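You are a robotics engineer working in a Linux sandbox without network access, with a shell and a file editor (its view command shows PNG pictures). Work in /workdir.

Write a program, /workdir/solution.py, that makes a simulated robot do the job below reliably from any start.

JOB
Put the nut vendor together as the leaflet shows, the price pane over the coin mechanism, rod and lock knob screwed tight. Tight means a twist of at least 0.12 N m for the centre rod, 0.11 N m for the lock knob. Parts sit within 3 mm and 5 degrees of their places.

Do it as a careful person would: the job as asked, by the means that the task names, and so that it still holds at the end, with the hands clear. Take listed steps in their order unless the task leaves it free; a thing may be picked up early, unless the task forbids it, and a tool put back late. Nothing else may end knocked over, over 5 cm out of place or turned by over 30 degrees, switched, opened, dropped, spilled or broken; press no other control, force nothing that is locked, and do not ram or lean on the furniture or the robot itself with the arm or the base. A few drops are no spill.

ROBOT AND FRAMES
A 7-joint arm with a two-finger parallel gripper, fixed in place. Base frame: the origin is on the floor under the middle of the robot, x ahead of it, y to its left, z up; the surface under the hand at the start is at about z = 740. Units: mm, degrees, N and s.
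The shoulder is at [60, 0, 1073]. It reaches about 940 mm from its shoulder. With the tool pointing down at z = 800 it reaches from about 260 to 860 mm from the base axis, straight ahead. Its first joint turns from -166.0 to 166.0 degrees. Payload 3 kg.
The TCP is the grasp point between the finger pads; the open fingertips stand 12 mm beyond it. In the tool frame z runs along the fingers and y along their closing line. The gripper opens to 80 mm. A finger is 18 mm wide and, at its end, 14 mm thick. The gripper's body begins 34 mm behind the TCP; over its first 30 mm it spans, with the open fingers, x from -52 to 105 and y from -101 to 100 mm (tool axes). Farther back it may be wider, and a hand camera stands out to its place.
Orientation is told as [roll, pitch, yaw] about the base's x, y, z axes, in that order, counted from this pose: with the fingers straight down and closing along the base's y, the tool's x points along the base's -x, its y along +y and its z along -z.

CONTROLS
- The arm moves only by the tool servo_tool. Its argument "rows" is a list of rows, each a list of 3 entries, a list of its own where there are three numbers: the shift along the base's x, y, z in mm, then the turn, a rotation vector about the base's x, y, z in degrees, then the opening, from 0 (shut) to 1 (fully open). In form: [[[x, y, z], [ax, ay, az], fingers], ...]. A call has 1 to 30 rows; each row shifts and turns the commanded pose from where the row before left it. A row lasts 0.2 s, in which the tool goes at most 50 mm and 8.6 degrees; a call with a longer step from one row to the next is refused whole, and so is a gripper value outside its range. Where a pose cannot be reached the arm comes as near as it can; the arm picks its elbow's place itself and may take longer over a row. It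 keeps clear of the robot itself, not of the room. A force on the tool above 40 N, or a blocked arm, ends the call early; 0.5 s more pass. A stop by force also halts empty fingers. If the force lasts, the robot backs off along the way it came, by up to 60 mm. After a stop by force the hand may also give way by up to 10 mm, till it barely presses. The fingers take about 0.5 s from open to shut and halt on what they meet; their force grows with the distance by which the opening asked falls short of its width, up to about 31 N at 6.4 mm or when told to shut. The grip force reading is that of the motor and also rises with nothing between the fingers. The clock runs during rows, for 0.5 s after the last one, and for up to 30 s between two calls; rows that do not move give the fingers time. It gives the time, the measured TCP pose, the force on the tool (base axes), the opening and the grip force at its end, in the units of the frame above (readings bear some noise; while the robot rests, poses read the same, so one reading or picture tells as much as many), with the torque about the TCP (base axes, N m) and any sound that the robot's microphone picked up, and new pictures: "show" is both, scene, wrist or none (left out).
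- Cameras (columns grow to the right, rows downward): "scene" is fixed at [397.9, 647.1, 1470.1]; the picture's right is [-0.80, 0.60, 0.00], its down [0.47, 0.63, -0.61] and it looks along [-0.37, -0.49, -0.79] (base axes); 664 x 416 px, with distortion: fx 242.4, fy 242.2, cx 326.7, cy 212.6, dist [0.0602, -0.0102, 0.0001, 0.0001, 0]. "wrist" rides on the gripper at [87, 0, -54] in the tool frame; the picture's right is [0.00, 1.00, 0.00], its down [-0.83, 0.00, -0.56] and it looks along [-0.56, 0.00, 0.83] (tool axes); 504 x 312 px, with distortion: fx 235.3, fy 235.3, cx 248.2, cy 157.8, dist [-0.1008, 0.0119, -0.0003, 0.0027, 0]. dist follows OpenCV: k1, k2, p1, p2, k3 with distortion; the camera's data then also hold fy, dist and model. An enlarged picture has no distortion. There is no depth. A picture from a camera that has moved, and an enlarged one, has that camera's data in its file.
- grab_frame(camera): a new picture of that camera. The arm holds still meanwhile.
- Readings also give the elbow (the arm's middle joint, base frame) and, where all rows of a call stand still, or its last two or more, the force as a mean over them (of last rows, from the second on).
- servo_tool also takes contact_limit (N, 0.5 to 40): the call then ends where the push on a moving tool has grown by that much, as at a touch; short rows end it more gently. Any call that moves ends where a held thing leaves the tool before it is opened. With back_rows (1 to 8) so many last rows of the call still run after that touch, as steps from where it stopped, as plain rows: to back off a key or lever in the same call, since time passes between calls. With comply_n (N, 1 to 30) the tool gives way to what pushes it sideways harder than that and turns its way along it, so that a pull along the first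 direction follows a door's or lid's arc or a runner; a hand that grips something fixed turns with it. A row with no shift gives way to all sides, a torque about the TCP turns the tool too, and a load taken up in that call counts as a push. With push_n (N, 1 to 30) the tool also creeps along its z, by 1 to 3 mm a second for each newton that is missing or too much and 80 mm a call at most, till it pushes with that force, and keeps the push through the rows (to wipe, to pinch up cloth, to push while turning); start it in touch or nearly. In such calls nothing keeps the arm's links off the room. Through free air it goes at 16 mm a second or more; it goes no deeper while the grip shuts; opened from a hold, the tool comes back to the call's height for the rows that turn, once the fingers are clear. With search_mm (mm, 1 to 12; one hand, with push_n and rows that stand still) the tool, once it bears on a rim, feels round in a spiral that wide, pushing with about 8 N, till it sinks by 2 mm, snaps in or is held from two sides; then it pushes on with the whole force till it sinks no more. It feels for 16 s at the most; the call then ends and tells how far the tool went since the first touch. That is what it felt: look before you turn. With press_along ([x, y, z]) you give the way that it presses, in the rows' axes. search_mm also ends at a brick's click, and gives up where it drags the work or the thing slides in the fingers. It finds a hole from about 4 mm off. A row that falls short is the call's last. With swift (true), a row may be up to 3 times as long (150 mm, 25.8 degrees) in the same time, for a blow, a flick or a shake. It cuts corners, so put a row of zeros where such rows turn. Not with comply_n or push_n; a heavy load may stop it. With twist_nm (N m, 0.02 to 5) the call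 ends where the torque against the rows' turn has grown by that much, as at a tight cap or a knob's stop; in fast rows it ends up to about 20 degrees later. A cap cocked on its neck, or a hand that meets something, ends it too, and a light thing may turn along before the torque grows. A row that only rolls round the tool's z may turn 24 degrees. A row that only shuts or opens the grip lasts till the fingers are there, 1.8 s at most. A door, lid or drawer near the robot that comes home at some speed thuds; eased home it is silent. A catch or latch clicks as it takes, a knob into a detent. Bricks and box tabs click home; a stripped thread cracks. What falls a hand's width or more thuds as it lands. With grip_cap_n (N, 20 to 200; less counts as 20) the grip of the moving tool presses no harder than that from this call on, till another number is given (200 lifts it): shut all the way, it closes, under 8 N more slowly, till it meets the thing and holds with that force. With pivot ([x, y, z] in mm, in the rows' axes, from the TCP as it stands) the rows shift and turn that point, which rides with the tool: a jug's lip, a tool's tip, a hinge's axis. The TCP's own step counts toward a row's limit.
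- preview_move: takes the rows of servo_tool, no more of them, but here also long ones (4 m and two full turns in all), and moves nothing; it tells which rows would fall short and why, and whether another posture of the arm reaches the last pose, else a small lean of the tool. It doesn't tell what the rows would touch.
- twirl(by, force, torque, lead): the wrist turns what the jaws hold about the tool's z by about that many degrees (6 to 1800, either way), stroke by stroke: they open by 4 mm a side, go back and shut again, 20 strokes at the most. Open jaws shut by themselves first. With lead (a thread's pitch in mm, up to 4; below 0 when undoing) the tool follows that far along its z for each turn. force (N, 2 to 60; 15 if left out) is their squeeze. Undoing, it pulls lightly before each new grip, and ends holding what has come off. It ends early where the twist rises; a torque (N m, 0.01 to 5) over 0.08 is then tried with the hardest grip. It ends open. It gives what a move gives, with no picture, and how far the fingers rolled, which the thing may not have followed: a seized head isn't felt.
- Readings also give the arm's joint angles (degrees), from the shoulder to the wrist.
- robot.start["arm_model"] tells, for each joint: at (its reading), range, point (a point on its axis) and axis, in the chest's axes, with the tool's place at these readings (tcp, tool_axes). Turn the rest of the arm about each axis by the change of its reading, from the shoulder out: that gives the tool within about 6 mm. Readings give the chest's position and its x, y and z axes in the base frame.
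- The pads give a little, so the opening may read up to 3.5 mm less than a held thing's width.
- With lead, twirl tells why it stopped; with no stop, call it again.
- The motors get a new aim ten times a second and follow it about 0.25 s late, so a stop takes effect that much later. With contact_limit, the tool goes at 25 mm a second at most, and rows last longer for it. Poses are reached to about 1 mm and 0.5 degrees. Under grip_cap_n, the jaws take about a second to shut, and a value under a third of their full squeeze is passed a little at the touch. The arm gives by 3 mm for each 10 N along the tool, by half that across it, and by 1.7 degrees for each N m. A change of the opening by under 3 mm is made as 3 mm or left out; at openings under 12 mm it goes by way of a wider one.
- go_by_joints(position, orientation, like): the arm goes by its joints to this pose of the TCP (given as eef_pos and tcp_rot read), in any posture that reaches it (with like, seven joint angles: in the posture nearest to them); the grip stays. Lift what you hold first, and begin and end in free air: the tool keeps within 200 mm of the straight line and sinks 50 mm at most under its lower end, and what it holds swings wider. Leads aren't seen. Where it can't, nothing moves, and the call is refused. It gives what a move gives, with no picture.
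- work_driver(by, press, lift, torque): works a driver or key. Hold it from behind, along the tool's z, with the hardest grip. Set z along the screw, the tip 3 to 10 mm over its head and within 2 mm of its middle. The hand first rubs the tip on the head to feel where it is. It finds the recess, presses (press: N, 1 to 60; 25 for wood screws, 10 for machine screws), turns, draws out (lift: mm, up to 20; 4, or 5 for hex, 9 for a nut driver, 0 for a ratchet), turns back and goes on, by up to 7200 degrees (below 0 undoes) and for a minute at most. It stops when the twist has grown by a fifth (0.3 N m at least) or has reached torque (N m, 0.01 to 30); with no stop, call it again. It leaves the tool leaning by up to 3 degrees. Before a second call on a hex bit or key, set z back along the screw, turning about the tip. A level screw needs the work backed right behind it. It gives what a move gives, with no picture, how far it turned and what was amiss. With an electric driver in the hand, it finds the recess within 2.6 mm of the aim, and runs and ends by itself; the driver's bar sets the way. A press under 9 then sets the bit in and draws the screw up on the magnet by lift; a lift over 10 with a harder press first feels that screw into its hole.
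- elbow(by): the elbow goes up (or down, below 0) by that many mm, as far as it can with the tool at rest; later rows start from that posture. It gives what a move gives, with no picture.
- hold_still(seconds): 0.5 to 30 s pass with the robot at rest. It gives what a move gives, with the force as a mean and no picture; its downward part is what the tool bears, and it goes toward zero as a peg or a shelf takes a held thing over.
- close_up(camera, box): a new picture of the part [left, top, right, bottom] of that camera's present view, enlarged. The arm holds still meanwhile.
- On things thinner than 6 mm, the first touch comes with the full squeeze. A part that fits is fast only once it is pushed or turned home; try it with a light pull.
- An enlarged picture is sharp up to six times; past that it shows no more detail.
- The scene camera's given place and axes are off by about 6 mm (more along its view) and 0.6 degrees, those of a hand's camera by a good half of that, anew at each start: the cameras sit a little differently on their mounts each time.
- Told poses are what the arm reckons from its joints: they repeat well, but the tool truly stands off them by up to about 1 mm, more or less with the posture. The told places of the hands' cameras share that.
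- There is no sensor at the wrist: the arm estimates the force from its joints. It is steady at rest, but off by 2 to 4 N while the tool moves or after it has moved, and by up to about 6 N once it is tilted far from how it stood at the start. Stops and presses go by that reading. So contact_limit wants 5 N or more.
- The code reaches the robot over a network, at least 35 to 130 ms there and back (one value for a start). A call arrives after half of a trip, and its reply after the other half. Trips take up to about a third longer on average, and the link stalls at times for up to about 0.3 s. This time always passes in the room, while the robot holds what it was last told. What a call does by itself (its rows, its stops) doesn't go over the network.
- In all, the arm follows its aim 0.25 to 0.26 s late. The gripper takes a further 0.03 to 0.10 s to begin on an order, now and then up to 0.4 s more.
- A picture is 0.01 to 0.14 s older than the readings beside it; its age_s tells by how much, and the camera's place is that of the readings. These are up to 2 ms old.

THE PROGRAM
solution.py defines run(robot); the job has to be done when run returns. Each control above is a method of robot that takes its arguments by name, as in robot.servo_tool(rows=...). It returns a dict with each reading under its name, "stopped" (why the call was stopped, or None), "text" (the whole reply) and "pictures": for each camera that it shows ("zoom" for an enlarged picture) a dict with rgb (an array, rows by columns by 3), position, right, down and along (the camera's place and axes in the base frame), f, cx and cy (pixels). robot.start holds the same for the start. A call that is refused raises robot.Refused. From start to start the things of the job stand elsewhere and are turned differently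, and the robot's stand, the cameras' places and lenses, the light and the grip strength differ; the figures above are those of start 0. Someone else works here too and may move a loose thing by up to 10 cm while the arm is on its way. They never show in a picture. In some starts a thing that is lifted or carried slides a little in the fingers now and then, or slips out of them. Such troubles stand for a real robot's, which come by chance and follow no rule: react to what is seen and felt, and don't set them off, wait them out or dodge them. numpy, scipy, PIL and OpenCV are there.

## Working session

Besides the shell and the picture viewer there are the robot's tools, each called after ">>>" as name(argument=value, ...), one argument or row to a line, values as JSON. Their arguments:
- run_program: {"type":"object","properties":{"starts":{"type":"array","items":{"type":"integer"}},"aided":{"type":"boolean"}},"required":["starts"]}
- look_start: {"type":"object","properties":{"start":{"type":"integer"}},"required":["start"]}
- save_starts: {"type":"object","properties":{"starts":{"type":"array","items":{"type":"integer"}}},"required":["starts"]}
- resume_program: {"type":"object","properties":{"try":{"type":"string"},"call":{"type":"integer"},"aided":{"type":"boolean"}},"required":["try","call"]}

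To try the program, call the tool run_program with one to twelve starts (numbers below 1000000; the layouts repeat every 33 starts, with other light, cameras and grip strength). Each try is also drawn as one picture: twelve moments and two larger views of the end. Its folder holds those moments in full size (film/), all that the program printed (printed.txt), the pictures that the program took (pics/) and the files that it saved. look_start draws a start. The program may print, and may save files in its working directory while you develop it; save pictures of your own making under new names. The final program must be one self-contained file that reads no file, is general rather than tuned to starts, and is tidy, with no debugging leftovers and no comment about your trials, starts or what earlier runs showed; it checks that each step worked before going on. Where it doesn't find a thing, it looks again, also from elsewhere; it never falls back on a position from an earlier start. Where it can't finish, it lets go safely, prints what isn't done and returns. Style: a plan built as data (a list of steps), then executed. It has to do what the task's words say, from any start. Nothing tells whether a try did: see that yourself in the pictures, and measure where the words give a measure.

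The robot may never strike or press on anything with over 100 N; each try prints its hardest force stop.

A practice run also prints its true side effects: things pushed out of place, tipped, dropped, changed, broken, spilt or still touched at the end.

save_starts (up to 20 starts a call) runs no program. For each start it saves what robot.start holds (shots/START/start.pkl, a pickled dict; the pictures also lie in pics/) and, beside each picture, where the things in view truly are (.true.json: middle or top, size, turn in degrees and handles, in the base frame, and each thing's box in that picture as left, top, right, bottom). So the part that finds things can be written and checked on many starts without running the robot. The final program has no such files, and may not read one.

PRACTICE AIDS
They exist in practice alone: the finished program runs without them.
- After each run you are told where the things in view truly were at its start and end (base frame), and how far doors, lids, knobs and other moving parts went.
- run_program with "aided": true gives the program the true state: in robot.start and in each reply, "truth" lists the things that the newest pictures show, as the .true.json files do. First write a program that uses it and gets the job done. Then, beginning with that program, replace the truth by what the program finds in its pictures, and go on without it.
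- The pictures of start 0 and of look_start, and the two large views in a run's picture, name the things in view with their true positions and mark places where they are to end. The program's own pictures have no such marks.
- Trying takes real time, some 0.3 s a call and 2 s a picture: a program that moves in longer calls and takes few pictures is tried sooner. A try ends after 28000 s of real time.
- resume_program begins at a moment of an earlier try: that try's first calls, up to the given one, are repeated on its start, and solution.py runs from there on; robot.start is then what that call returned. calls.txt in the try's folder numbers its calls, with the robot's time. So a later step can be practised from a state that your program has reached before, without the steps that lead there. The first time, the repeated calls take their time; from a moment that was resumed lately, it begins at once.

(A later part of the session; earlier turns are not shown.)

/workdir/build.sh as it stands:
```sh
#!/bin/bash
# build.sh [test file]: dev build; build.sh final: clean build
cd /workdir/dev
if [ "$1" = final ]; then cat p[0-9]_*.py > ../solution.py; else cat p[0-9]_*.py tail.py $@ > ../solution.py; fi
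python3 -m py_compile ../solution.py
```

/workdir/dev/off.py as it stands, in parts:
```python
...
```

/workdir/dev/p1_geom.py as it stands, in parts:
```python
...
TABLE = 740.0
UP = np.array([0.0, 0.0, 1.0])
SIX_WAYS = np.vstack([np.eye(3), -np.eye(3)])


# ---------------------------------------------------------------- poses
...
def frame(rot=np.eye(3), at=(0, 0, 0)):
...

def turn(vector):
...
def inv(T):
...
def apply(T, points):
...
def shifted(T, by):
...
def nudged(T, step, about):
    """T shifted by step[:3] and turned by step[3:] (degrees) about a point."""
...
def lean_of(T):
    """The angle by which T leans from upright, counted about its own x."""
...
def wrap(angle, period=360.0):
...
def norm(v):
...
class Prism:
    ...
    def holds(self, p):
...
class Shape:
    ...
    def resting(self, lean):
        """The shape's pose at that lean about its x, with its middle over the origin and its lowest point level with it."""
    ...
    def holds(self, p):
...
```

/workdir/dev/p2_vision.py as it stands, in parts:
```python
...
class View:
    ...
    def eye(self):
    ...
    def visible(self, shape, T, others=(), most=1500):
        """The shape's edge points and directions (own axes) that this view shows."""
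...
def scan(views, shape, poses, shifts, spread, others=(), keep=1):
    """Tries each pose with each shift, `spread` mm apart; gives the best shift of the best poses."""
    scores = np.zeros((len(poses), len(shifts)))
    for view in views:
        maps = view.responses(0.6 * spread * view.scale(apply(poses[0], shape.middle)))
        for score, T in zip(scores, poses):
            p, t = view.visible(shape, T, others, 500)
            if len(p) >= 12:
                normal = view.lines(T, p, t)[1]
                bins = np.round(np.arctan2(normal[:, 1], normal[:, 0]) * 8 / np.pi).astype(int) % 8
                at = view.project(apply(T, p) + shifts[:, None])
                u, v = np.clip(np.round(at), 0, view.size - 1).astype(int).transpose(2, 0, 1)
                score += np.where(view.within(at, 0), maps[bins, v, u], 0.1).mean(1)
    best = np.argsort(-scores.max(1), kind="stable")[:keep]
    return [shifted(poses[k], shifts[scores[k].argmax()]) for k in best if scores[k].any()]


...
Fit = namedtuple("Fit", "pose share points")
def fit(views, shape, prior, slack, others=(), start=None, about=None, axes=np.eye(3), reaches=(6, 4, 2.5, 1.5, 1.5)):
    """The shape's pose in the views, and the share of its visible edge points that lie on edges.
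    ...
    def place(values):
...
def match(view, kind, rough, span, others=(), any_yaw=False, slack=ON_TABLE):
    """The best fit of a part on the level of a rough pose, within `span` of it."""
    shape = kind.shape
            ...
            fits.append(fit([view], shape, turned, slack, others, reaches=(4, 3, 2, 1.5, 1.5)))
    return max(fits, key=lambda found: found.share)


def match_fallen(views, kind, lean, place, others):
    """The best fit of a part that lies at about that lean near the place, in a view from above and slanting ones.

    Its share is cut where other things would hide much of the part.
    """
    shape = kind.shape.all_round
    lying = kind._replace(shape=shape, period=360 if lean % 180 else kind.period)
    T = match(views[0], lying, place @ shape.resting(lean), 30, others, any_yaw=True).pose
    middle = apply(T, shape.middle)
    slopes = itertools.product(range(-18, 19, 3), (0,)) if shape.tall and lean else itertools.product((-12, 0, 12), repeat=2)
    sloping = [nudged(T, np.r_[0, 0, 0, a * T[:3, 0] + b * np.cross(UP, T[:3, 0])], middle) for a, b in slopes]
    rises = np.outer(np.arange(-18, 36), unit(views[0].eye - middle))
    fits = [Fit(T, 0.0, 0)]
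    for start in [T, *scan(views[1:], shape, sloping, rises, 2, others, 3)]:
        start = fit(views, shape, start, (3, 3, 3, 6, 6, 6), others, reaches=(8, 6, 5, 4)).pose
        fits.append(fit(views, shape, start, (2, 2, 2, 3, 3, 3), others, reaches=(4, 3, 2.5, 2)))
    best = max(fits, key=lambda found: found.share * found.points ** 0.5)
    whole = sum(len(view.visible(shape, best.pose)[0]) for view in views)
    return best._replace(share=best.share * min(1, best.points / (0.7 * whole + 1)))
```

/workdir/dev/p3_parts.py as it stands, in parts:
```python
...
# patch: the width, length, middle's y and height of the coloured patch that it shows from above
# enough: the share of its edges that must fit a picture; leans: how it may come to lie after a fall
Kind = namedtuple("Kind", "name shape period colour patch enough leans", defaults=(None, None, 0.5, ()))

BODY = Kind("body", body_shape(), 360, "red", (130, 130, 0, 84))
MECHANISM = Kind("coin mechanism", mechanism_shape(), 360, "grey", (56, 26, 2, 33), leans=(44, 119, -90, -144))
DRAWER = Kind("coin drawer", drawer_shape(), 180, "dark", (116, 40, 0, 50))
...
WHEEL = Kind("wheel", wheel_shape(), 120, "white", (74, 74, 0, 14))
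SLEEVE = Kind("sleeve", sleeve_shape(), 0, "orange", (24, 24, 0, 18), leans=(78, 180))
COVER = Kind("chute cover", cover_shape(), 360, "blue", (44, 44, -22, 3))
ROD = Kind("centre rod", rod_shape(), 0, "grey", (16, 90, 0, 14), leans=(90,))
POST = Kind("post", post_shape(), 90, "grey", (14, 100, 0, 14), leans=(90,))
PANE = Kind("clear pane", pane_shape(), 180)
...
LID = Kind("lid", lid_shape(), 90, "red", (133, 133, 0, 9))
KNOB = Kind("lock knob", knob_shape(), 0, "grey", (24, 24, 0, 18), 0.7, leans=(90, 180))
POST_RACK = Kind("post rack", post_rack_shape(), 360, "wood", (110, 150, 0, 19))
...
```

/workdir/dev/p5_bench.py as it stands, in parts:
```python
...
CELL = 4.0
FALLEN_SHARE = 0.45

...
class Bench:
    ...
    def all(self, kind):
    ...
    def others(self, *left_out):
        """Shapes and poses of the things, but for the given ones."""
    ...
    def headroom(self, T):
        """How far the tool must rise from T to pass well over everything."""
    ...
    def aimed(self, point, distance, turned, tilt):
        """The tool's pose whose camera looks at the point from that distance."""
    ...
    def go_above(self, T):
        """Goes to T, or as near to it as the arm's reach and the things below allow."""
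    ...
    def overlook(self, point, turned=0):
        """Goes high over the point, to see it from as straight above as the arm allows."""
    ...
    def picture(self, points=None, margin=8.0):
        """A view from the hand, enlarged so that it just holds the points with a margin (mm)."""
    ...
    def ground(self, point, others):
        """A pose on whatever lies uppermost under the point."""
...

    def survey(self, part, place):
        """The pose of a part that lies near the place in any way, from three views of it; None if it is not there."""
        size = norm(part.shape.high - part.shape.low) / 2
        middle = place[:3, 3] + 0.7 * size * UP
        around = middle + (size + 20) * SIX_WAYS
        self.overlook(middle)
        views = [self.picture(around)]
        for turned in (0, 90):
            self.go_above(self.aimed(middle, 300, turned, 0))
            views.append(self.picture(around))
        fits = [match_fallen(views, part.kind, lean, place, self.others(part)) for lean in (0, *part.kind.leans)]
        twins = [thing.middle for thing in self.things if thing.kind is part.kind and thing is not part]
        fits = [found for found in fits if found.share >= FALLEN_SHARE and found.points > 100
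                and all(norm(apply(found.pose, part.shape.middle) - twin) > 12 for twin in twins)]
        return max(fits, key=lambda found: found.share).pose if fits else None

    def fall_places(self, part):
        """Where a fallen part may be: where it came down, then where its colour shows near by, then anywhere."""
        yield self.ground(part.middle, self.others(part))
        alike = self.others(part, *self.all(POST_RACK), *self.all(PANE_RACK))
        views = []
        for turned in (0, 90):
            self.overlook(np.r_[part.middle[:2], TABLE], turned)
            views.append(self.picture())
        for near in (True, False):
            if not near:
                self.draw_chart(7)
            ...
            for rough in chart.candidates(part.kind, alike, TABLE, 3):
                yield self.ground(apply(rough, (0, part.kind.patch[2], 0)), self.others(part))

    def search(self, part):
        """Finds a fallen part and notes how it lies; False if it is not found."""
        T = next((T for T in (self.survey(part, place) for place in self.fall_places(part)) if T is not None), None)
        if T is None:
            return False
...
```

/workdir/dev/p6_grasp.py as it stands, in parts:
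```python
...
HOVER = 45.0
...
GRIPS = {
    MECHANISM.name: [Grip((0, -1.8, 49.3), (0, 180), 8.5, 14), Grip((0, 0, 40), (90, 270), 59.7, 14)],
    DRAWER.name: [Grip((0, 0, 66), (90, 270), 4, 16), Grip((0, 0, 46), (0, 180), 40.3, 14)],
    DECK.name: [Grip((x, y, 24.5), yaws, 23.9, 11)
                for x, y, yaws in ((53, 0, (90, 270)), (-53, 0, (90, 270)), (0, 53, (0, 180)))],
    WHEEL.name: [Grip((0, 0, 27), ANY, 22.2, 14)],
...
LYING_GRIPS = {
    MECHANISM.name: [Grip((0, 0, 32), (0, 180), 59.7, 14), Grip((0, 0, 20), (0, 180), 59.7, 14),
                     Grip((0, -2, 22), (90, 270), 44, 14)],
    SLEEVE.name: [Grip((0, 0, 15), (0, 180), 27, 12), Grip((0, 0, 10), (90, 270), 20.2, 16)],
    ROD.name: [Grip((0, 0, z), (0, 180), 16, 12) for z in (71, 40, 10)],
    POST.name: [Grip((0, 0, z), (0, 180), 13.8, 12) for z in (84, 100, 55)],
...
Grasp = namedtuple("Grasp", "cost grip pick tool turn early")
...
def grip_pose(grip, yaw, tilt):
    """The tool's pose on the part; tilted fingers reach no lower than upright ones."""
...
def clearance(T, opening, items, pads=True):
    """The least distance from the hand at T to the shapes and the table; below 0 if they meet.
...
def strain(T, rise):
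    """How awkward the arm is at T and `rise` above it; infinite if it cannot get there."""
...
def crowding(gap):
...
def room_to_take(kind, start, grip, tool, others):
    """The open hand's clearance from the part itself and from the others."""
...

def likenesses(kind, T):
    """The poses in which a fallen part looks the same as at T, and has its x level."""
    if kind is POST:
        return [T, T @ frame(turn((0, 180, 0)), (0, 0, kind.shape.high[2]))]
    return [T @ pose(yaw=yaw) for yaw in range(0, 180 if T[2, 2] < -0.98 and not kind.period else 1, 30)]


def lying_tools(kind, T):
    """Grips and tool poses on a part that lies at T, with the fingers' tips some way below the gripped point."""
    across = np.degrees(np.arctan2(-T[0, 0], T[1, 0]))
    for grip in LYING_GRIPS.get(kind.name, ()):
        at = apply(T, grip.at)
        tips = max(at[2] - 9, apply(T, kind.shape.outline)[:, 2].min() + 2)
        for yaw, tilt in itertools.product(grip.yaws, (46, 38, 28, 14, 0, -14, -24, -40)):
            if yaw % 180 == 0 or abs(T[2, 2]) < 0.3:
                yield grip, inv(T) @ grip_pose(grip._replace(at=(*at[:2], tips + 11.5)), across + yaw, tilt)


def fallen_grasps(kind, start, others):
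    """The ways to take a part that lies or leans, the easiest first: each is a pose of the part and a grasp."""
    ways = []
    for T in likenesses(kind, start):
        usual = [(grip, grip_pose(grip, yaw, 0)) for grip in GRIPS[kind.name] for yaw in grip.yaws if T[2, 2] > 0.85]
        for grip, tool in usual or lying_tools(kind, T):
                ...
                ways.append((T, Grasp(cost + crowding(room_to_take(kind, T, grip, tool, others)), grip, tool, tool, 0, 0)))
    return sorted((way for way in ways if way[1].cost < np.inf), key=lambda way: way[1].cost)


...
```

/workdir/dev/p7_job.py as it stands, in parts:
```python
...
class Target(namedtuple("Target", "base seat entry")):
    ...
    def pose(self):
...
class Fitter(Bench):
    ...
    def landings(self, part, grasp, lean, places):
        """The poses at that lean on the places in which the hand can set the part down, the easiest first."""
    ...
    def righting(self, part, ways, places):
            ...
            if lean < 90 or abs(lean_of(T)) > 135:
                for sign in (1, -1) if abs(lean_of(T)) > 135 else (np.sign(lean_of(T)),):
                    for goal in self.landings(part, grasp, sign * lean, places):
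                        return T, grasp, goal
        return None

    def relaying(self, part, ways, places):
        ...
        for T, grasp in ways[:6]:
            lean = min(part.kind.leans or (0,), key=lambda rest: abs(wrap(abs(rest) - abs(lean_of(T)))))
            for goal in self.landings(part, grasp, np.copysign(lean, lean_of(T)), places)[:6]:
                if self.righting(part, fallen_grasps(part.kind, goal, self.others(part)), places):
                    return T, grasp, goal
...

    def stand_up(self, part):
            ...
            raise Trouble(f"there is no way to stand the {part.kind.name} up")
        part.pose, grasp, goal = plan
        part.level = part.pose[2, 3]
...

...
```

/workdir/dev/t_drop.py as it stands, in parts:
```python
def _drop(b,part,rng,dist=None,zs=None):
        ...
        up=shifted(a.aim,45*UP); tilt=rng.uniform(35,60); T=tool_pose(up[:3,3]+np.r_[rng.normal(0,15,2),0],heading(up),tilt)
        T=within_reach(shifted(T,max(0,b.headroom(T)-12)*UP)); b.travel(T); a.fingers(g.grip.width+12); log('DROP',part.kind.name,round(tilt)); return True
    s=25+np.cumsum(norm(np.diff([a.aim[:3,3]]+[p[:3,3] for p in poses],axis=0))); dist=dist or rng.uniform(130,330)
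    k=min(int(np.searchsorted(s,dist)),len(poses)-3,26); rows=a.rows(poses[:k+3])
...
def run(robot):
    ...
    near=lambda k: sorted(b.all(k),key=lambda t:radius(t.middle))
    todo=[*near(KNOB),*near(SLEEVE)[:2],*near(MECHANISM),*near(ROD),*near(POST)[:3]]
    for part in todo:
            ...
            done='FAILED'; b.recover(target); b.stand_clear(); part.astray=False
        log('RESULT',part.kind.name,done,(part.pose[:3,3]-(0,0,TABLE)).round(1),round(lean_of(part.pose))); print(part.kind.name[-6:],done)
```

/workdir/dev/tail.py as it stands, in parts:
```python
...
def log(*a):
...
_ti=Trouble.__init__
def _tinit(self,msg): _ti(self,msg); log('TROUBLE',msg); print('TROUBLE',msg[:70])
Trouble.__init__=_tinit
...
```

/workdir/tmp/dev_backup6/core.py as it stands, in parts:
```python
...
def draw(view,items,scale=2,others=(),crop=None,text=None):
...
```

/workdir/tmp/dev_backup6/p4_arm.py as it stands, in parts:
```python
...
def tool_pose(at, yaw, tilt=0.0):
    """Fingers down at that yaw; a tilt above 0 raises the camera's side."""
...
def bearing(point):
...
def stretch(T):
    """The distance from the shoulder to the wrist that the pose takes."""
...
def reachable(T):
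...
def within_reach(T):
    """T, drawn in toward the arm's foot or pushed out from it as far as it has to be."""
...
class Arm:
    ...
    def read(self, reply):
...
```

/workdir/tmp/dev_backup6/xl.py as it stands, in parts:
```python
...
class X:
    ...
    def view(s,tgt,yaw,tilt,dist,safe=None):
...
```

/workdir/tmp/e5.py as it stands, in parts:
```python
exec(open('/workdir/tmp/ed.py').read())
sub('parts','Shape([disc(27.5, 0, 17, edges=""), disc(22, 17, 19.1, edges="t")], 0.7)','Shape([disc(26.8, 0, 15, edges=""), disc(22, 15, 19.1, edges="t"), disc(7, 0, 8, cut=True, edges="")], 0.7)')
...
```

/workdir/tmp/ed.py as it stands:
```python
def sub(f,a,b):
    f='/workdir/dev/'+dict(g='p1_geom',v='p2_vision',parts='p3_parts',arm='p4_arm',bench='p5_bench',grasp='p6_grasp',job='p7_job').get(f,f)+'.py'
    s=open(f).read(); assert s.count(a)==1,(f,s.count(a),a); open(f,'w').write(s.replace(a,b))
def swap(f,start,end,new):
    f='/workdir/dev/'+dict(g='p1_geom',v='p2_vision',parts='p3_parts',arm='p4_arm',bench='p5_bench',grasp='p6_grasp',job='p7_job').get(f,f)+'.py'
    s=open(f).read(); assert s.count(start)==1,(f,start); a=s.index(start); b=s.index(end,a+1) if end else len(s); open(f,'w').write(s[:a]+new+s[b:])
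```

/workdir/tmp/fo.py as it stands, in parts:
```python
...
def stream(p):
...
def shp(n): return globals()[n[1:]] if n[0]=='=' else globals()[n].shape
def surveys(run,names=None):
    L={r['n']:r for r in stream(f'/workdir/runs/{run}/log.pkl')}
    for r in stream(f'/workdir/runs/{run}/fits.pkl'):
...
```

```bash
cd /workdir && cat > tmp/e6.py <<'EOF'
exec(open('/workdir/tmp/ed.py').read())
swap('grasp','def likenesses','def fallen_grasps','''def likenesses(kind, T):
    """The poses in which a fallen part looks the same as at T; a round one's x lies level in them."""
    if kind is POST:
        return [T, T @ frame(turn((0, 180, 0)), (0, 0, kind.shape.high[2]))]
    if not kind.period:
        T = T @ pose(yaw=np.degrees(np.arctan2(-T[2, 0], T[2, 1])))
    return [T @ pose(yaw=yaw) for yaw in range(0, 180 if T[2, 2] < -0.98 and not kind.period else 1, 30)]


def lying_tools(kind, lean):
    """Grips and tool poses on a part that lies at that lean, with the fingers' tips below the gripped point."""
    T = kind.shape.resting(lean)
    for grip, depth in itertools.product(LYING_GRIPS.get(kind.name, ()), (9, 3)):
        x, y, z = apply(T, grip.at)
        for yaw, tilt in itertools.product(grip.yaws, (46, 38, 28, 14, 0, -14, -24, -40)):
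            if yaw % 180 == 0 or abs(T[2, 2]) < 0.3:
                above = grip._replace(at=(x, y, max(z - depth, 2) + 11.5))
                yield grip, inv(T) @ grip_pose(above, yaw - 90, tilt), 9 - depth


''')
swap('grasp','        usual = [(grip','    return sorted((way','''        usual = [(grip, grip_pose(grip, yaw, 0), 0) for grip in GRIPS[kind.name] for yaw in grip.yaws]
        for grip, tool, cost in usual if T[2, 2] > 0.85 else lying_tools(kind, np.degrees(np.arctan2(*T[2, 1:3]))):
            cost += strain(T @ tool, HOVER)
            if cost < np.inf:
                cost += crowding(room_to_take(kind, T, grip, tool, others))
                ways.append((T, Grasp(cost, grip, tool, tool, 0, 0)))
''')
swap('bench','    def survey(self','    def fall_places','''    def survey(self, part, place):
        """The likeliest pose of a part that lies near the place in any way, from three views."""
        size = norm(part.shape.high - part.shape.low) / 2
        middle = place[:3, 3] + 0.7 * size * UP
        around = middle + (size + 20) * SIX_WAYS
        self.overlook(middle)
        views = [self.picture(around)]
        for turned in (0, 90):
            self.go_above(self.aimed(middle, 300, turned, 0))
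            views.append(self.picture(around))
        fits = [match_fallen(views, part.kind, lean, place, self.others(part)) for lean in (0, *part.kind.leans)]
        twins = [thing.middle for thing in self.all(part.kind) if thing is not part]
        return max(fits, key=lambda found: found.share * all(
            norm(apply(found.pose, part.shape.middle) - twin) > 12 for twin in twins))

    def fallen_pose(self, part, point):
        """The pose of a part that has fallen near the point, once it is in the middle of the views; else None."""
        for _ in range(3):
            found = self.survey(part, self.ground(point, self.others(part)))
            middle = apply(found.pose, part.shape.middle)
            if found.share < 0.75 * FALLEN_SHARE or norm((middle - point)[:2]) < 14:
                break
            point = middle
        return found.pose if found.share >= FALLEN_SHARE else None

''')
sub('bench','yield self.ground(part.middle, self.others(part))','yield part.middle')
sub('bench','yield self.ground(apply(rough, (0, part.kind.patch[2], 0)), self.others(part))','yield apply(rough, (0, part.kind.patch[2], 0))')
sub('bench','''        T = next((T for T in (self.survey(part, place) for place in self.fall_places(part)) if T is not None), None)
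''','''        poses = (self.fallen_pose(part, point) for point in self.fall_places(part))
        T = next((T for T in poses if T is not None), None)
''')
sub('bench','FALLEN_SHARE = 0.45','FALLEN_SHARE = 0.42')
EOF
python3 tmp/e6.py; cat > tmp/why.py <<'EOF'
exec(open('/workdir/tmp/fo.py').read().split("if __name__")[0])
import collections
for a in sys.argv[1:]:
    run,n=a.split(':'); rs=[r for r in stream(f'/workdir/runs/{run}/fits.pkl') if r['tag']=='fallen' and r['n'][0]==int(n)]
    r=max(rs,key=lambda r:r['share']); kind=globals()[r['name']]; others=[(nm,shp(nm),T) for nm,T in r['others']]
    c=collections.Counter()
    for T in likenesses(kind,r['pose']):
        for grip,tool,_ in lying_tools(kind,np.degrees(np.arctan2(*T[2,1:3]))):
            if strain(T@tool,HOVER)==np.inf: c['reach']+=1; continue
            o=grip.width+grip.spare
            if clearance(T@tool,o,[])<0.4: c['table']+=1; continue
            if clearance(T@tool,o,[(kind.shape,T)],pads=False)<0.4: c['self']+=1; continue
            c[','.join(sorted({nm for nm,s,A in others if clearance(T@tool,o,[(s,A)])<0.4})) or 'OK']+=1
    print(a,apply(r['pose'],kind.shape.middle).round(),f"low {apply(r['pose'],kind.shape.outline)[:,2].min()-TABLE:.1f}",c.most_common(9))
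EOF
for s in 9 14; do echo == $s; grep -E "RESULT|SEARCH|lay_down|TROUBLE [^t]|TROUBLE the[^ ]|ASIDE" runs/041_start$s/log.txt | cut -c1-100 | sed 's/  */ /g; s/search SEARCH//; s/carrier None//' | uniq | head -50; done; python3 tmp/why.py 041_start0:533 041_start0:577 041_start5:505
```

```text
== 9
 #144  lock knob False lean 0 [271. 337. 10.] 
RESULT lock knob calls 70-144 [270.8 337.2 0. ] 0
 #170  sleeve True lean 0 [ 90. 542. 10.] 
RESULT sleeve calls 154-170 [ 90.4 541.8 0. ] 0
 #226  sleeve False lean 0 [-12. 533. 10.] 
RESULT sleeve calls 180-226 [-11.7 532.9 0. ] 0
 #243  coin mechanism True lean 0 [461. 117. 22.] 
RESULT coin mechanism calls 237-243 [461.1 117.9 0. ] 0
 #283  centre rod True lean 0 [581. 376. 75.] 
RESULT centre rod calls 255-283 [581.5 375.6 19.8] 0
 #362  post False lean 0 [599. 412. 55.] 
RESULT post calls 292-362 [599.3 412.1 0. ] 0
 #387  post True lean 82 [606. 336. 13.] 
TROUBLE there is no way to stand the post up
 #395  post True lean 95 [608. 337. -6.] 
TROUBLE there is no way to stand the post up
 #403  post True lean 89 [607. 336. 6.] 
TROUBLE there is no way to stand the post up
 #411  post True lean 98 [609. 337. -8.] 
TROUBLE there is no way to stand the post up
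 #419  post True lean 91 [607. 336. -4.] 
TROUBLE there is no way to stand the post up
RESULT post FAILED [634.3 384.3 -2.9] 91
 #439  post True lean 83 [550. 418. 7.] 
TROUBLE there is no way to stand the post up
 #457  post True lean 0 [652. 384. 55.] 
RESULT post calls 433-457 [652.1 383.8 0. ] 0
== 14
RESULT lock knob FAILED [871.9 190.4 0. ] 0
 #121  sleeve True lean 0 [355. 420. 10.] 
RESULT sleeve calls 105-121 [354.6 420.5 0. ] 0
 #147  sleeve True lean 79 [196. 428. 11.] 
 #152 lay_down lean 79>10 tilt 46>-23 grip (0, 0, 15) at [ 4. 636. 742.]
 #165  sleeve True lean 0 [ 5. 634. 10.] 
RESULT sleeve calls 131-165 [ 5.1 633.7 0. ] 0
 #251  coin mechanism False lean 0 [606. -72. 22.] 
RESULT coin mechanism calls 178-251 [606.9 -73. 0. ] 0
 #267  centre rod True lean 86 [658. 199. 8.] 
TROUBLE there is no way to stand the centre rod up
 #293  centre rod True lean 0 [655. 112. 55.] 
RESULT centre rod calls 261-293 [654.9 111.9 0. ] 0
 #330  post True lean 0 [697. 110. 55.] 
RESULT post calls 302-330 [696.6 109.6 0. ] 0
 #355  post True lean 90 [644. 67. 6.] 
 #372 set_aside ASIDE coin drawer True [485. 114. 775.]
 #378 lay_down lean 90>90 tilt -0>0 grip (0, 0, 84) at [ 770. -190. 747.]
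 #389  post True lean 90 [ 717. -177. 6.] 
 #394 lay_down lean 90>0 tilt 46>-44 grip (0, 0, 84) at [ 717. -176. 740.]
 #406  post True lean 0 [ 719. -175. 55.] 
RESULT post calls 339-406 [ 718.7 -175. 0. ] 0
 #421  post True lean 90 [672. 212. 24.] 
TROUBLE there is no way to stand the post up
 #439  post True lean 90 [720. 225. 26.] 
 #556  post True lean 90 [675. 99. 6.] 
TROUBLE there is no way to stand the post up
 #564  post True lean 90 [674. 98. 4.] 
TROUBLE there is no way to stand the post up
 #572  post True lean 90 [675. 99. 6.] 
TROUBLE there is no way to stand the post up
RESULT post FAILED [691.2 271.1 26.1] 90
041_start0:533 [711. 138. 746.] low -1.4 [('table', 108), ('POST', 27), ('PANE', 18), ('BODY,PANE,PANE_RACK', 11), ('BODY,PANE', 7), ('PANE,PANE_RACK', 7), ('self', 6), ('PANE,POST', 3), ('PANE,PANE_RACK,POST', 2)]
041_start0:577 [691. 112. 747.] low -0.7 [('POST', 97), ('table', 24), ('self', 18), ('BODY,PANE,POST', 16), ('BODY,PANE,PANE_RACK,POST', 12), ('PANE,POST', 12), ('POST,POST_RACK', 10), ('PANE,PANE_RACK,POST', 2), ('BODY,PANE', 1)]
041_start5:505 [ 672. -201.  746.] low -1.1 [('DRAWER', 120), ('table', 24), ('POST', 20), ('self', 18), ('DRAWER,POST', 5), ('DRAWER,PANE', 3), ('OK', 2)]
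```

```bash
cd /workdir && export OMP_NUM_THREADS=1; (python3 tmp/fo.py POST,ROD 041_start0 041_start9 > tmp/u1.txt & python3 tmp/fo.py POST,ROD 041_start5 041_start14 > tmp/u2.txt; wait); cat tmp/u1.txt tmp/u2.txt | awk '{split($4,a,"/"); if (a[1]>0.27) print}'
```

```text
t0 439  rod 0.52/902 90>91 x2 [783, 104, -5] low -14 0:0.23 2s
t0 447  rod 0.66/903 90>91 x3 [776, 99, 7] low -1 0:0.33 2s
t0 492  rod 0.49/847 90>87 x12 [192, 504, 8] low -3 0:0.40 2s
t0 508  rod 0.77/927 0>-0 x0 [120, 678, 54] low -1 90:0.22 2s
t0 525 post 0.56/1087 90>90 x9 [717, 118, 6] low -2 0:0.21 2s
t0 533 post 0.77/1008 90>90 x-3 [711, 138, 6] low -1 0:0.16 2s
t0 541 post 0.79/1086 90>91 x-5 [711, 138, 5] low -3 0:0.22 2s
t0 585 post 0.83/1082 90>90 x2 [710, 138, 6] low -1 0:0.35 2s
t0 607 post 0.58/774 90>90 x3 [708, 148, 6] low -1 0:0.23 2s
t0 689 post 0.93/912 0>-0 x-0 [596, 134, 55] low -0 90:0.30 2s
t9 257  rod 0.49/459 90>90 x6 [500, 369, 20] low 12 0:0.29 1s
t9 279  rod 0.58/845 0>-1 x1 [582, 375, 75] low 20 90:0.31 2s
t9 294 post 0.44/1111 0>-0 x0 [640, 378, 64] low 9 90:0.34 2s
t9 304 post 0.30/1106 90>90 x20 [161, 315, 0] low -9 0:0.19 2s
t9 310 post 0.28/1068 90>89 x17 [236, 236, 9] low -1 0:0.18 2s
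t9 316 post 0.29/1170 90>90 x-23 [109, 365, 4] low -5 0:0.18 2s
t9 358 post 0.38/787 0>8 x8 [784, 348, 79] low 24 90:0.26 2s
t9 373 post 0.35/1092 0>-0 x0 [616, 367, 76] low 21 90:0.32 2s
t9 383 post 0.53/1097 90>82 x-8 [606, 336, 18] low 3 0:0.46 2s
t9 391 post 0.56/1108 90>93 x6 [607, 336, 4] low -6 0:0.34 2s
t9 443 post 0.41/890 90>90 x4 [529, 395, 25] low 17 0:0.30 2s
t9 453 post 0.71/1150 0>-0 x0 [652, 384, 55] low 0 90:0.35 2s
t5 314  rod 0.71/710 0>-0 x0 [495, -114, 75] low 20 90:0.47 2s
t5 329 post 0.53/939 90>92 x3 [512, -135, 28] low 19 0:0.34 2s
t5 370 post 0.43/1154 90>80 x-2 [511, -144, 40] low 24 0:0.31 2s
t5 408 post 0.93/1005 90>90 x-1 [380, -458, 7] low -0 0:0.40 2s
t5 426 post 0.89/812 0>-0 x0 [281, -382, 55] low 0 90:0.19 2s
t5 451 post 0.85/969 90>90 x2 [346, -325, 6] low -1 0:0.28 2s
t5 483 post 0.81/1080 90>90 x4 [673, -202, 6] low -2 0:0.31 2s
t5 497 post 0.85/1087 90>90 x1 [671, -202, 8] low 0 0:0.21 2s
t5 537 post 0.75/1085 90>90 x-3 [699, -233, 6] low -1 0:0.17 2s
t5 555 post 0.85/1210 0>-0 x0 [717, -176, 54] low -1 90:0.24 2s
14 263  rod 0.36/280 90>84 x-0 [658, 199, 9] low -4 0:0.18 2s
14 271  rod 0.44/775 90>89 x-3 [683, 232, 23] low 14 0:0.26 2s
14 281  rod 0.35/882 90>90 x5 [399, 79, 0] low -8 0:0.12 2s
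14 289  rod 0.74/891 0>0 x0 [655, 112, 54] low -1 90:0.27 2s
14 304 post 0.34/1011 90>90 x13 [661, 188, 42] low 33 0:0.34 2s
14 314 post 0.29/1101 90>90 x21 [399, 80, -4] low -13 0:0.10 2s
14 326 post 0.82/1171 0>0 x-0 [697, 110, 54] low -1 90:0.15 2s
14 341 post 0.30/817 0>-1 x1 [699, 174, 54] low -1 90:0.17 2s
14 351 post 0.74/964 90>90 x-1 [644, 67, 6] low -1 0:0.28 2s
14 385 post 0.87/1106 90>90 x1 [717, -177, 6] low -1 0:0.30 2s
14 417 post 0.44/1039 90>90 x-10 [672, 212, 24] low 16 0:0.37 2s
14 425 post 0.36/1042 90>108 x-12 [689, 218, 32] low 7 0:0.29 2s
14 435 post 0.82/976 90>90 x1 [720, 225, 26] low 19 0:0.37 2s
14 542 post 0.38/951 90>91 x6 [711, 140, 5] low -4 0:0.30 2s
14 552 post 0.69/1025 90>90 x-1 [675, 99, 6] low -1 0:0.29 2s
```

```bash
cd /workdir && python3 tools_mont.py tmp/m.png 1 0.8 tmp/f_t9_391.jpg tmp/f_t9_294.jpg tmp/f_t5_370.jpg tmp/f_t0_492.jpg tmp/f_14_417.jpg
```

```text
(no output)
```

View /workdir/tmp/m.png

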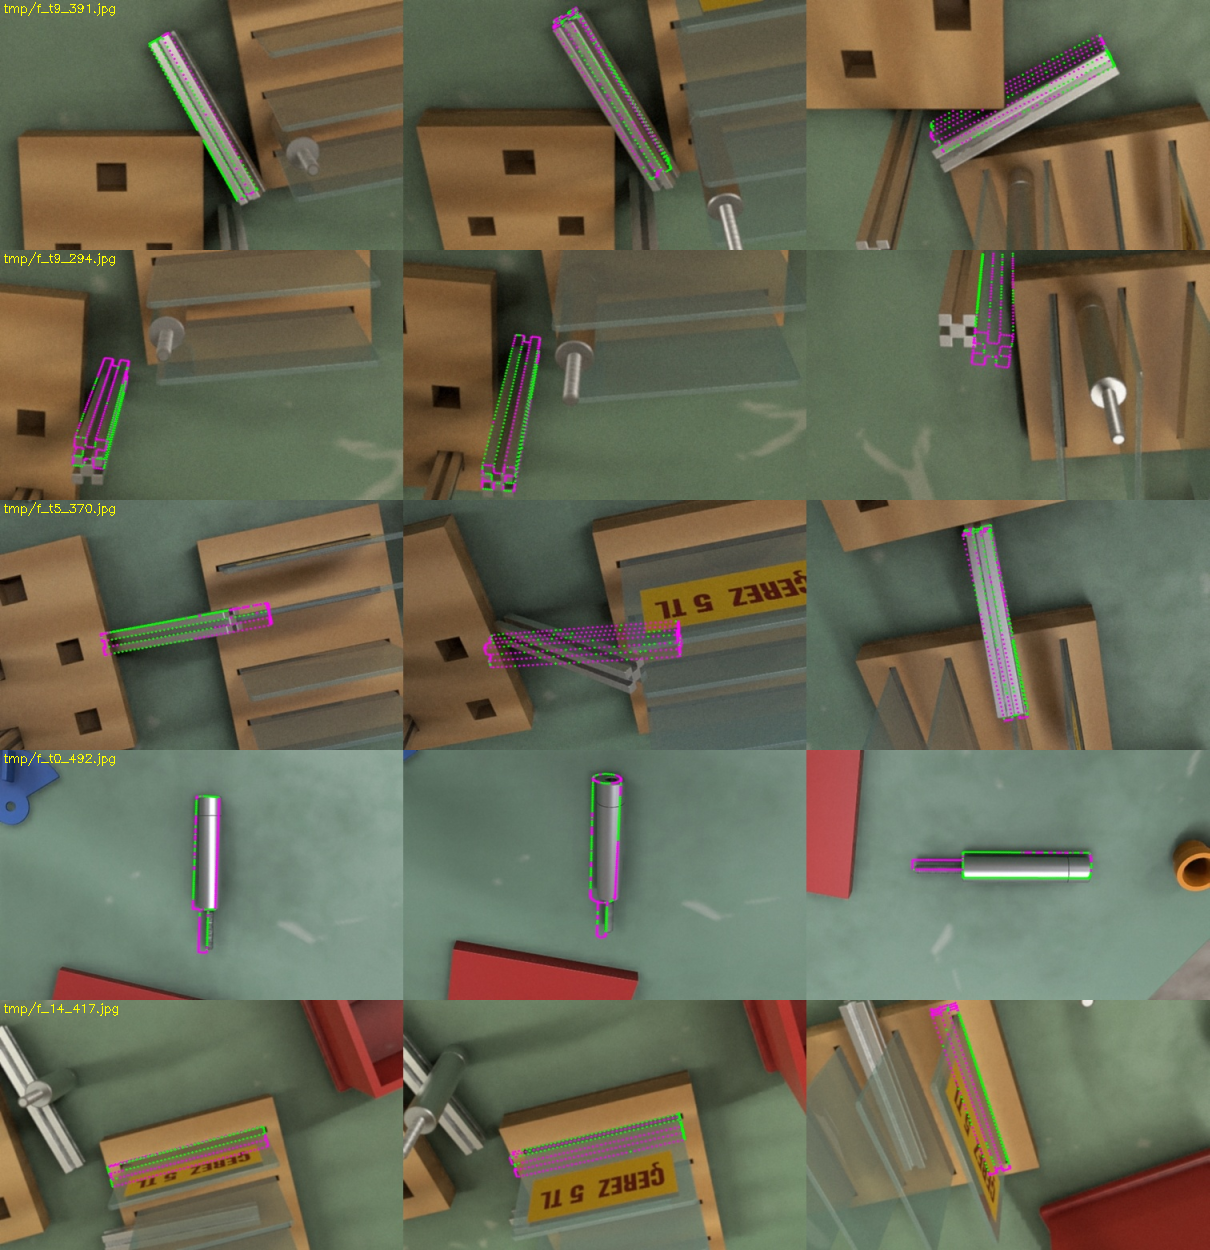

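```bash
cd /workdir && cat > tmp/e7.py <<'EOF'
exec(open('/workdir/tmp/ed.py').read())
swap('v','def match_fallen',None,'''def match_fallen(views, kind, lean, place, others):
    """The best fit of a part that lies at about that lean near the place, in a view from above and slanting ones.

    Its share is cut where other things would hide much of the part.
    """
    shape, dice = kind.shape.all_round, np.random.default_rng(0)
    lying = kind._replace(shape=shape, period=360 if lean % 180 else kind.period)
    poses = [match(views[0], lying, place @ shape.resting(lean), 30, others, any_yaw=True).pose]
    spin = (1, 1, 3) if kind.period and shape.tall else (1, 1, 1)
    for spread, rise in ((3, 5), (2, 3), (1.3, 2), (0.8, 2)):
        poses += [nudged(T, np.r_[0, 0, 0, T[:3, :3] @ dice.normal(0, 2.4 * spread, 3) * 1], apply(T, shape.middle)) @ pose(yaw=dice.normal(0, 6 * spread) * (spin[2] > 1))
                  for T in poses for _ in range(24 // len(poses))]
        shifts = np.vstack([np.zeros(3), spread * dice.normal(0, (2.5, 2.5, rise), (1200, 3))])
        poses = scan(views, shape, poses, shifts, spread, others, 4)
    fits = [fit(views, shape, T, (2, 2, 2, 3, 3, 3), others, reaches=(5, 4, 3, 2.5, 2, 2)) for T in poses]
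    best = max([Fit(place, 0.0, 0), *fits], key=lambda found: found.share * found.points ** 0.5)
    whole = sum(len(view.visible(shape, best.pose)[0]) for view in views)
    return best._replace(share=best.share * min(1, best.points / (0.7 * whole + 1)))
''')
sub('parts','(14, 100, 0, 14), leans=(90,)','(14, 100, 0, 14), leans=(30, 60, 90)')
sub('parts','(16, 90, 0, 14), leans=(90,)','(16, 90, 0, 14), leans=(30, 60, 90)')
EOF
python3 tmp/e7.py; cat > tmp/fo2.py <<'EOF'
exec(open('/workdir/tmp/fo.py').read().split("if __name__")[0])
for a in sys.argv[1:]:
    run,ns=a.split(':'); ns=[int(x) for x in ns.split(',')]; run=run if '_' in run else '041_start'+run
    for n,views,kind,place,others in surveys(run):
        if n not in ns: continue
        t0=time.time(); v=sorted([(match_fallen(views,kind,l,place,others),l) for l in (0,*kind.leans)],key=lambda x:-x[0].share); f=v[0][0]
        print(run[-2:],n,kind.name[-4:],f'{f.share:.2f}/{f.points} {v[0][1]}>{lean_of(f.pose):.0f} x{np.degrees(np.arcsin(f.pose[2,0])):.0f}',(apply(f.pose,kind.shape.middle)-(0,0,TABLE)).round().astype(int).tolist(),f'low {apply(f.pose,kind.shape.outline)[:,2].min()-TABLE:.0f}',f'{v[1][1]}:{v[1][0].share:.2f}',f'{time.time()-t0:.0f}s',flush=True)
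        cv2.imwrite(f'/workdir/tmp/f_{run[-2:]}_{n}.jpg',np.hstack([draw(w,[(kind.shape.all_round,f.pose)],1,others) for w in views]))
EOF
export OMP_NUM_THREADS=1; (python3 tmp/fo2.py 0:439,492,525,157,357 9:257,294,383,391,443,84 > tmp/u1.txt & python3 tmp/fo2.py 5:314,329,370,195 14:263,271,304,417,425,542,143 > tmp/u2.txt; wait); cat tmp/u1.txt tmp/u2.txt
```

```text
t0 157 knob 0.44/609 90>92 x11 [553, -1, 12] low -2 180:0.37 19s
t0 357 nism 0.70/1411 -90>-92 x24 [371, 165, 24] low -1 119:0.48 46s
t0 439  rod 0.50/905 90>90 x9 [777, 103, 10] low 1 30:0.40 40s
t0 492  rod 0.53/845 90>90 x4 [191, 504, 6] low -2 60:0.45 36s
t0 525 post 0.85/1089 90>90 x0 [710, 138, 6] low -1 60:0.60 27s
t9 84 knob 0.46/510 180>-178 x2 [284, 282, 10] low -0 0:0.33 20s
t9 257  rod 0.33/441 60>39 x-6 [559, 416, 25] low -23 0:0.32 26s
t9 294 post 0.80/1068 0>-0 x0 [652, 384, 55] low -0 30:0.48 24s
t9 383 post 0.77/1073 90>82 x23 [603, 338, 17] low -0 60:0.52 26s
t9 391 post 0.71/1068 90>99 x-25 [603, 338, 17] low -1 60:0.52 26s
t9 443 post 0.40/754 0>7 x-1 [509, 443, 21] low -35 60:0.33 22s
t5 195 nism 0.72/1506 119>121 x-0 [365, -210, 16] low -0 -144:0.48 48s
t5 314  rod 0.72/710 0>-0 x0 [495, -114, 75] low 20 30:0.54 35s
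t5 329 post 0.91/916 60>47 x-2 [510, -155, 42] low -1 30:0.64 22s
t5 370 post 0.57/1211 30>34 x-3 [510, -152, 40] low -10 60:0.56 22s
14 143 eeve 0.65/640 78>78 x2 [197, 428, 11] low -2 0:0.33 22s
14 263  rod 0.67/885 0>0 x-0 [655, 112, 54] low -1 60:0.42 31s
14 271  rod 0.51/678 30>22 x13 [673, 237, 41] low -13 60:0.51 36s
14 304 post 0.39/829 0>-8 x4 [700, 175, 57] low 1 60:0.35 20s
14 417 post 0.38/1212 60>59 x17 [667, 216, 74] low 38 30:0.38 24s
14 425 post 0.42/1145 60>63 x42 [694, 214, 48] low 14 30:0.39 25s
14 542 post 0.39/969 60>61 x-15 [709, 137, 14] low -20 30:0.36 24s
```

```bash
cd /workdir && cat > tmp/e8.py <<'EOF'
exec(open('/workdir/tmp/ed.py').read())
swap('v','def match_fallen',None,'''def jostled(kind, T, by):
    """T turned at random by about that many degrees; a slender part with corners by more about its axis."""
    angles = DICE.normal(0, by, 3) * (1, 1, 2.7 if kind.period and kind.shape.tall else 1)
    return T @ nudged(np.eye(4), np.r_[0, 0, 0, angles], kind.shape.middle)


def match_fallen(views, kind, lean, place, others):
    """The best fit of a part that lies at about that lean near the place, in a view from above and slanting ones.

    Its share is cut where other things would hide much of the part, and is none where they are in its way.
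    """
    shape = kind.shape.all_round
    lying = kind._replace(shape=shape, period=360 if lean % 180 else kind.period)
    poses = [match(views[0], lying, place @ shape.resting(lean), 30, others, any_yaw=True).pose]
    for spread, rise in ((3, 5), (2, 3), (1.3, 2), (0.8, 2)):
        poses += [jostled(kind, T, 2.4 * spread) for T in poses for _ in range(24 // len(poses))]
        shifts = np.vstack([np.zeros(3), spread * DICE.normal(0, (2.5, 2.5, rise), (1000, 3))])
        poses = scan(views, shape, poses, shifts, spread, others, 4) or poses[:1]
    fits = [fit(views, shape, T, (2, 2, 2, 3, 3, 3), others, reaches=(5, 4, 3, 2.5, 2, 2)) for T in poses]
    T, share, points = max(fits, key=lambda found: found.share * found.points ** 0.5)
    whole = sum(len(view.visible(shape, T)[0]) for view in views)
    core = apply(T, np.linspace(0.15, 0.85, 15)[:, None] * (0.001, 0, shape.high[2]))
    sunk = max(0, TABLE - apply(T, shape.outline)[:, 2].min())
    if sunk > 4 or any(other.holds(apply(inv(at), core)).mean() > 0.3 for other, at in others if other is kind.shape):
        share = 0.0
    return Fit(shifted(T, sunk * UP), share * min(1, points / (0.7 * whole + 1)), points)
''')
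sub('v','''    core = apply(T, np.linspace(0.15, 0.85, 15)[:, None] * (0.001, 0, shape.high[2]))
''','')
sub('v','''    if sunk > 4 or any(other.holds(apply(inv(at), core)).mean() > 0.3 for other, at in others if other is kind.shape):
''','''    twins = [apply(at, shape.middle) for other, at in others if other is kind.shape]
    if sunk > 4 or any(norm(apply(T, shape.middle) - twin) < 12 for twin in twins):
''')
sub('v','and is none where they are in its way.','and is none in the table or on its twin.')
sub('g','SIX_WAYS = np.vstack([np.eye(3), -np.eye(3)])\n','SIX_WAYS = np.vstack([np.eye(3), -np.eye(3)])\nDICE = np.random.default_rng(0)\n')
sub('parts','''# enough: the share of its edges that must fit a picture; leans: how it may come to lie after a fall
Kind = namedtuple("Kind", "name shape period colour patch enough leans", defaults=(None, None, 0.5, ()))''','''# enough: the share of its edges that must fit a picture
# leans: how it may come to lie after a fall; enough_fallen: the share that must then fit three pictures
Kind = namedtuple("Kind", "name shape period colour patch enough leans enough_fallen",
                  defaults=(None, None, 0.5, (), 0.5))''')
sub('parts','leans=(44, 119, -90, -144))','0.5, (44, 119, -90, -144), 0.55)')
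sub('parts','leans=(78, 180))','0.5, (78, 180))')
sub('parts','(16, 90, 0, 14), leans=(30, 60, 90))','(16, 90, 0, 14), 0.5, (30, 60, 90), 0.46)')
sub('parts','(14, 100, 0, 14), leans=(30, 60, 90))','(14, 100, 0, 14), 0.5, (30, 60, 90), 0.6)')
sub('parts','leans=(90, 180))','(90, 180), 0.4)')
sub('bench','FALLEN_SHARE = 0.42\n','')
swap('bench','        twins = [thing.middle','    def fall_places','''        return max(fits, key=lambda found: found.share)

    def fallen_pose(self, part, point):
        """The pose of a part that has fallen near the point, once it is in the middle of the views; else None."""
        fits, enough = [], part.kind.enough_fallen
        while len(fits) < 3:
            found = self.survey(part, self.ground(point, self.others(part)))
            fits.append(found)
            before, point = point, apply(found.pose, part.shape.middle)
            if found.share < 0.7 * enough or (found.share > enough and norm((point - before)[:2]) < 14):
                break
        best = max(fits, key=lambda found: found.share)
        return best.pose if best.share > enough else None

''')
sub('job','''            lean = min(part.kind.leans or (0,), key=lambda rest: abs(wrap(abs(rest) - abs(lean_of(T)))))
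            for goal in self.landings(part, grasp, np.copysign(lean, lean_of(T)), places)[:6]:
''','''            lean = 90 if part.shape.tall else min((0, *part.kind.leans), key=lambda rest: abs(wrap(rest - lean_of(T))))
            for goal in self.landings(part, grasp, lean, places)[:6]:
''')
sub('job','''                for sign in (1, -1) if abs(lean_of(T)) > 135 else (np.sign(lean_of(T)),):
                    for goal in self.landings(part, grasp, sign * lean, places):
''','''                for sign in (1, -1) if abs(lean_of(T)) > 170 else (np.sign(lean_of(T)),):
                    for goal in self.landings(part, grasp, sign * lean, places):
''')
EOF
python3 tmp/e8.py; grep -n "def righting" -A22 dev/p7_job.py; cat > tmp/wide.py <<'EOF'
exec(open('/workdir/tmp/fo.py').read().split("if __name__")[0])
ims=[]
for a in sys.argv[1:]:
    run,lo,hi=a.split(':'); run=run if '_' in run else '041_start'+run
    for r in stream(f'/workdir/runs/{run}/log.pkl'):
        if int(lo)<=r['n']<=int(hi) and r['by']=='fall_places':
            im=np.ascontiguousarray(r['pic']['rgb'][:,:,::-1]); cv2.putText(im,f"{run} {r['n']}",(3,14),0,0.5,(0,255,255),1); ims.append(im)
while len(ims)%2: ims.append(0*ims[0])
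cv2.imwrite('/workdir/tmp/m.png',np.vstack([np.hstack(ims[k:k+2]) for k in range(0,len(ims),2)]))
EOF
python3 tmp/wide.py 9:180:226 14:178:251; grep -v fallen runs/041_start14/log.txt | sed -n '/take width/,/RESULT/p' | head -8 | cut -c1-150
```

```text
426:    def righting(self, part, ways, places):
427-        """A way to take a fallen part and a pose to leave it in: upright, about to drop upright, or on its side."""
428-        leans = [lean for lean in (0, 10, 20, 30) if lean * part.shape.high[2] < 650] + [100, 112]
429-        for lean, (T, grasp) in itertools.product(leans, ways):
430-            if lean < 90 or abs(lean_of(T)) > 135:
431-                for sign in (1, -1) if abs(lean_of(T)) > 170 else (np.sign(lean_of(T)),):
432-                    for goal in self.landings(part, grasp, sign * lean, places):
433-                        return T, grasp, goal
434-        return None
435-
436-    def relaying(self, part, ways, places):
437-        """A way to take a fallen part, and a pose in which it still lies but can be righted."""
438-        for T, grasp in ways[:6]:
439-            lean = 90 if part.shape.tall else min((0, *part.kind.leans), key=lambda rest: abs(wrap(rest - lean_of(T))))
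440-            for goal in self.landings(part, grasp, lean, places)[:6]:
441-                if self.righting(part, fallen_grasps(part.kind, goal, self.others(part)), places):
442-                    return T, grasp, goal
443-        return None
444-
445-    def stand_up(self, part):
446-        """Makes one move toward standing a fallen part up."""
447-        if not takeable(part.kind, part.pose, self.others(part)):
448-            self.clear_way(part)
  #70 take width 26.6 F[ 0.5  0.1 -1.4]
   REFUSED go_by_joints it found no way there; nothing moved
TROUBLE the robot refused a move (it found no way there; nothing moved)
   REFUSED go_by_joints it found no way there; nothing moved
TROUBLE the robot refused a move (it found no way there; nothing moved)
   REFUSED go_by_joints it found no way there; nothing moved
TROUBLE the robot refused a move (it found no way there; nothing moved)
   REFUSED go_by_joints it found no way there; nothing moved
```

View /workdir/tmp/m.png

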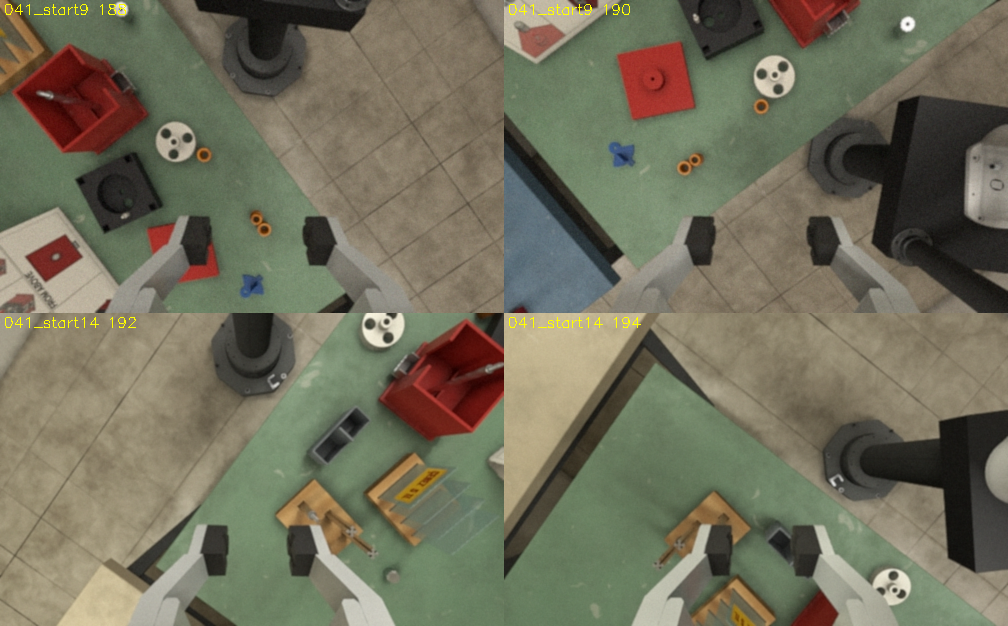

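```bash
cd /workdir && cat > tmp/e9.py <<'EOF'
exec(open('/workdir/tmp/ed.py').read())
sub('v','''    twins = [apply(at, shape.middle) for other, at in others if other is kind.shape]
    if sunk > 4 or any(norm(apply(T, shape.middle) - twin) < 12 for twin in twins):
        share = 0.0
    return Fit(shifted(T, sunk * UP), share * min(1, points / (0.7 * whole + 1)), points)
''','''    return Fit(shifted(T, sunk * UP), share * min(1, points / (0.7 * whole + 1)) * (sunk < 4), points)
''')
sub('v','and is none in the table or on its twin.','and is none if it would lie in the table.')
sub('v','''    best = np.argsort(-scores''','''    middles = np.array([apply(T, shape.middle) for T in poses])[:, None] + shifts
    for twin in [at for other, at in others if (other.high == shape.high).all()]:
        scores[norm(middles - apply(twin, shape.middle)) < 12] = 0
    best = np.argsort(-scores''')
sub('v','''gives the best shift of the best poses."""''','''gives the best shift of the best poses.

    A place that a like shape takes up does not count.
    """''')
swap('grasp','def likenesses','def lying_tools','''def likenesses(kind, T):
    """The poses that a fallen part at T may be taken to have; one that can roll has its x level in them."""
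    if T[2, 2] > 0.85 or kind is MECHANISM:
        return [T]
    T = T @ pose(yaw=np.degrees(np.arctan2(-T[2, 0], T[2, 1])))
    if kind is POST:
        return [T, T @ frame(turn((0, 180, 0)), (0, 0, kind.shape.high[2]))]
    return [T @ pose(yaw=yaw) for yaw in range(0, 180 if T[2, 2] < -0.98 else 1, 30)]


''')
sub('job','''        part.pose, grasp, goal = plan''','''        part.pose, grasp, goal = plan''')
sub('t_drop','''T=within_reach(shifted(T,max(0,b.headroom(T)-12)*UP))''','''T=T if reachable(T) and stretch(T)<690 else tool_pose(T[:3,3],bearing(T[:3,3])+90,tilt); T=within_reach(shifted(T,max(0,b.headroom(T)-12)*UP))''')
sub('t_drop','rng.uniform(130,330)','rng.uniform(100,300)')
sub('t_drop','*near(SLEEVE)[:2]','*near(SLEEVE)[:1]')
sub('t_drop',"""log('RESULT',""","""ok=lean_of(part.pose)==0 and done!='FAILED'
        if not ok: b.things.remove(part)
        log('RESULT',""")
sub('tail',"log('TROUBLE',msg); print('TROUBLE',msg[:70])","log('TROUBLE',msg)")
EOF
python3 tmp/e9.py; export OMP_NUM_THREADS=1; python3 tmp/fo2.py 9:192 5:370; ./build.sh t_drop.py
```

```text
t9 192 eeve 0.69/649 180>-180 x0 [-35, 663, 10] low 0 78:0.32 18s
t5 370 post 0.84/1103 30>47 x-1 [509, -154, 43] low 0 90:0.48 20s
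```

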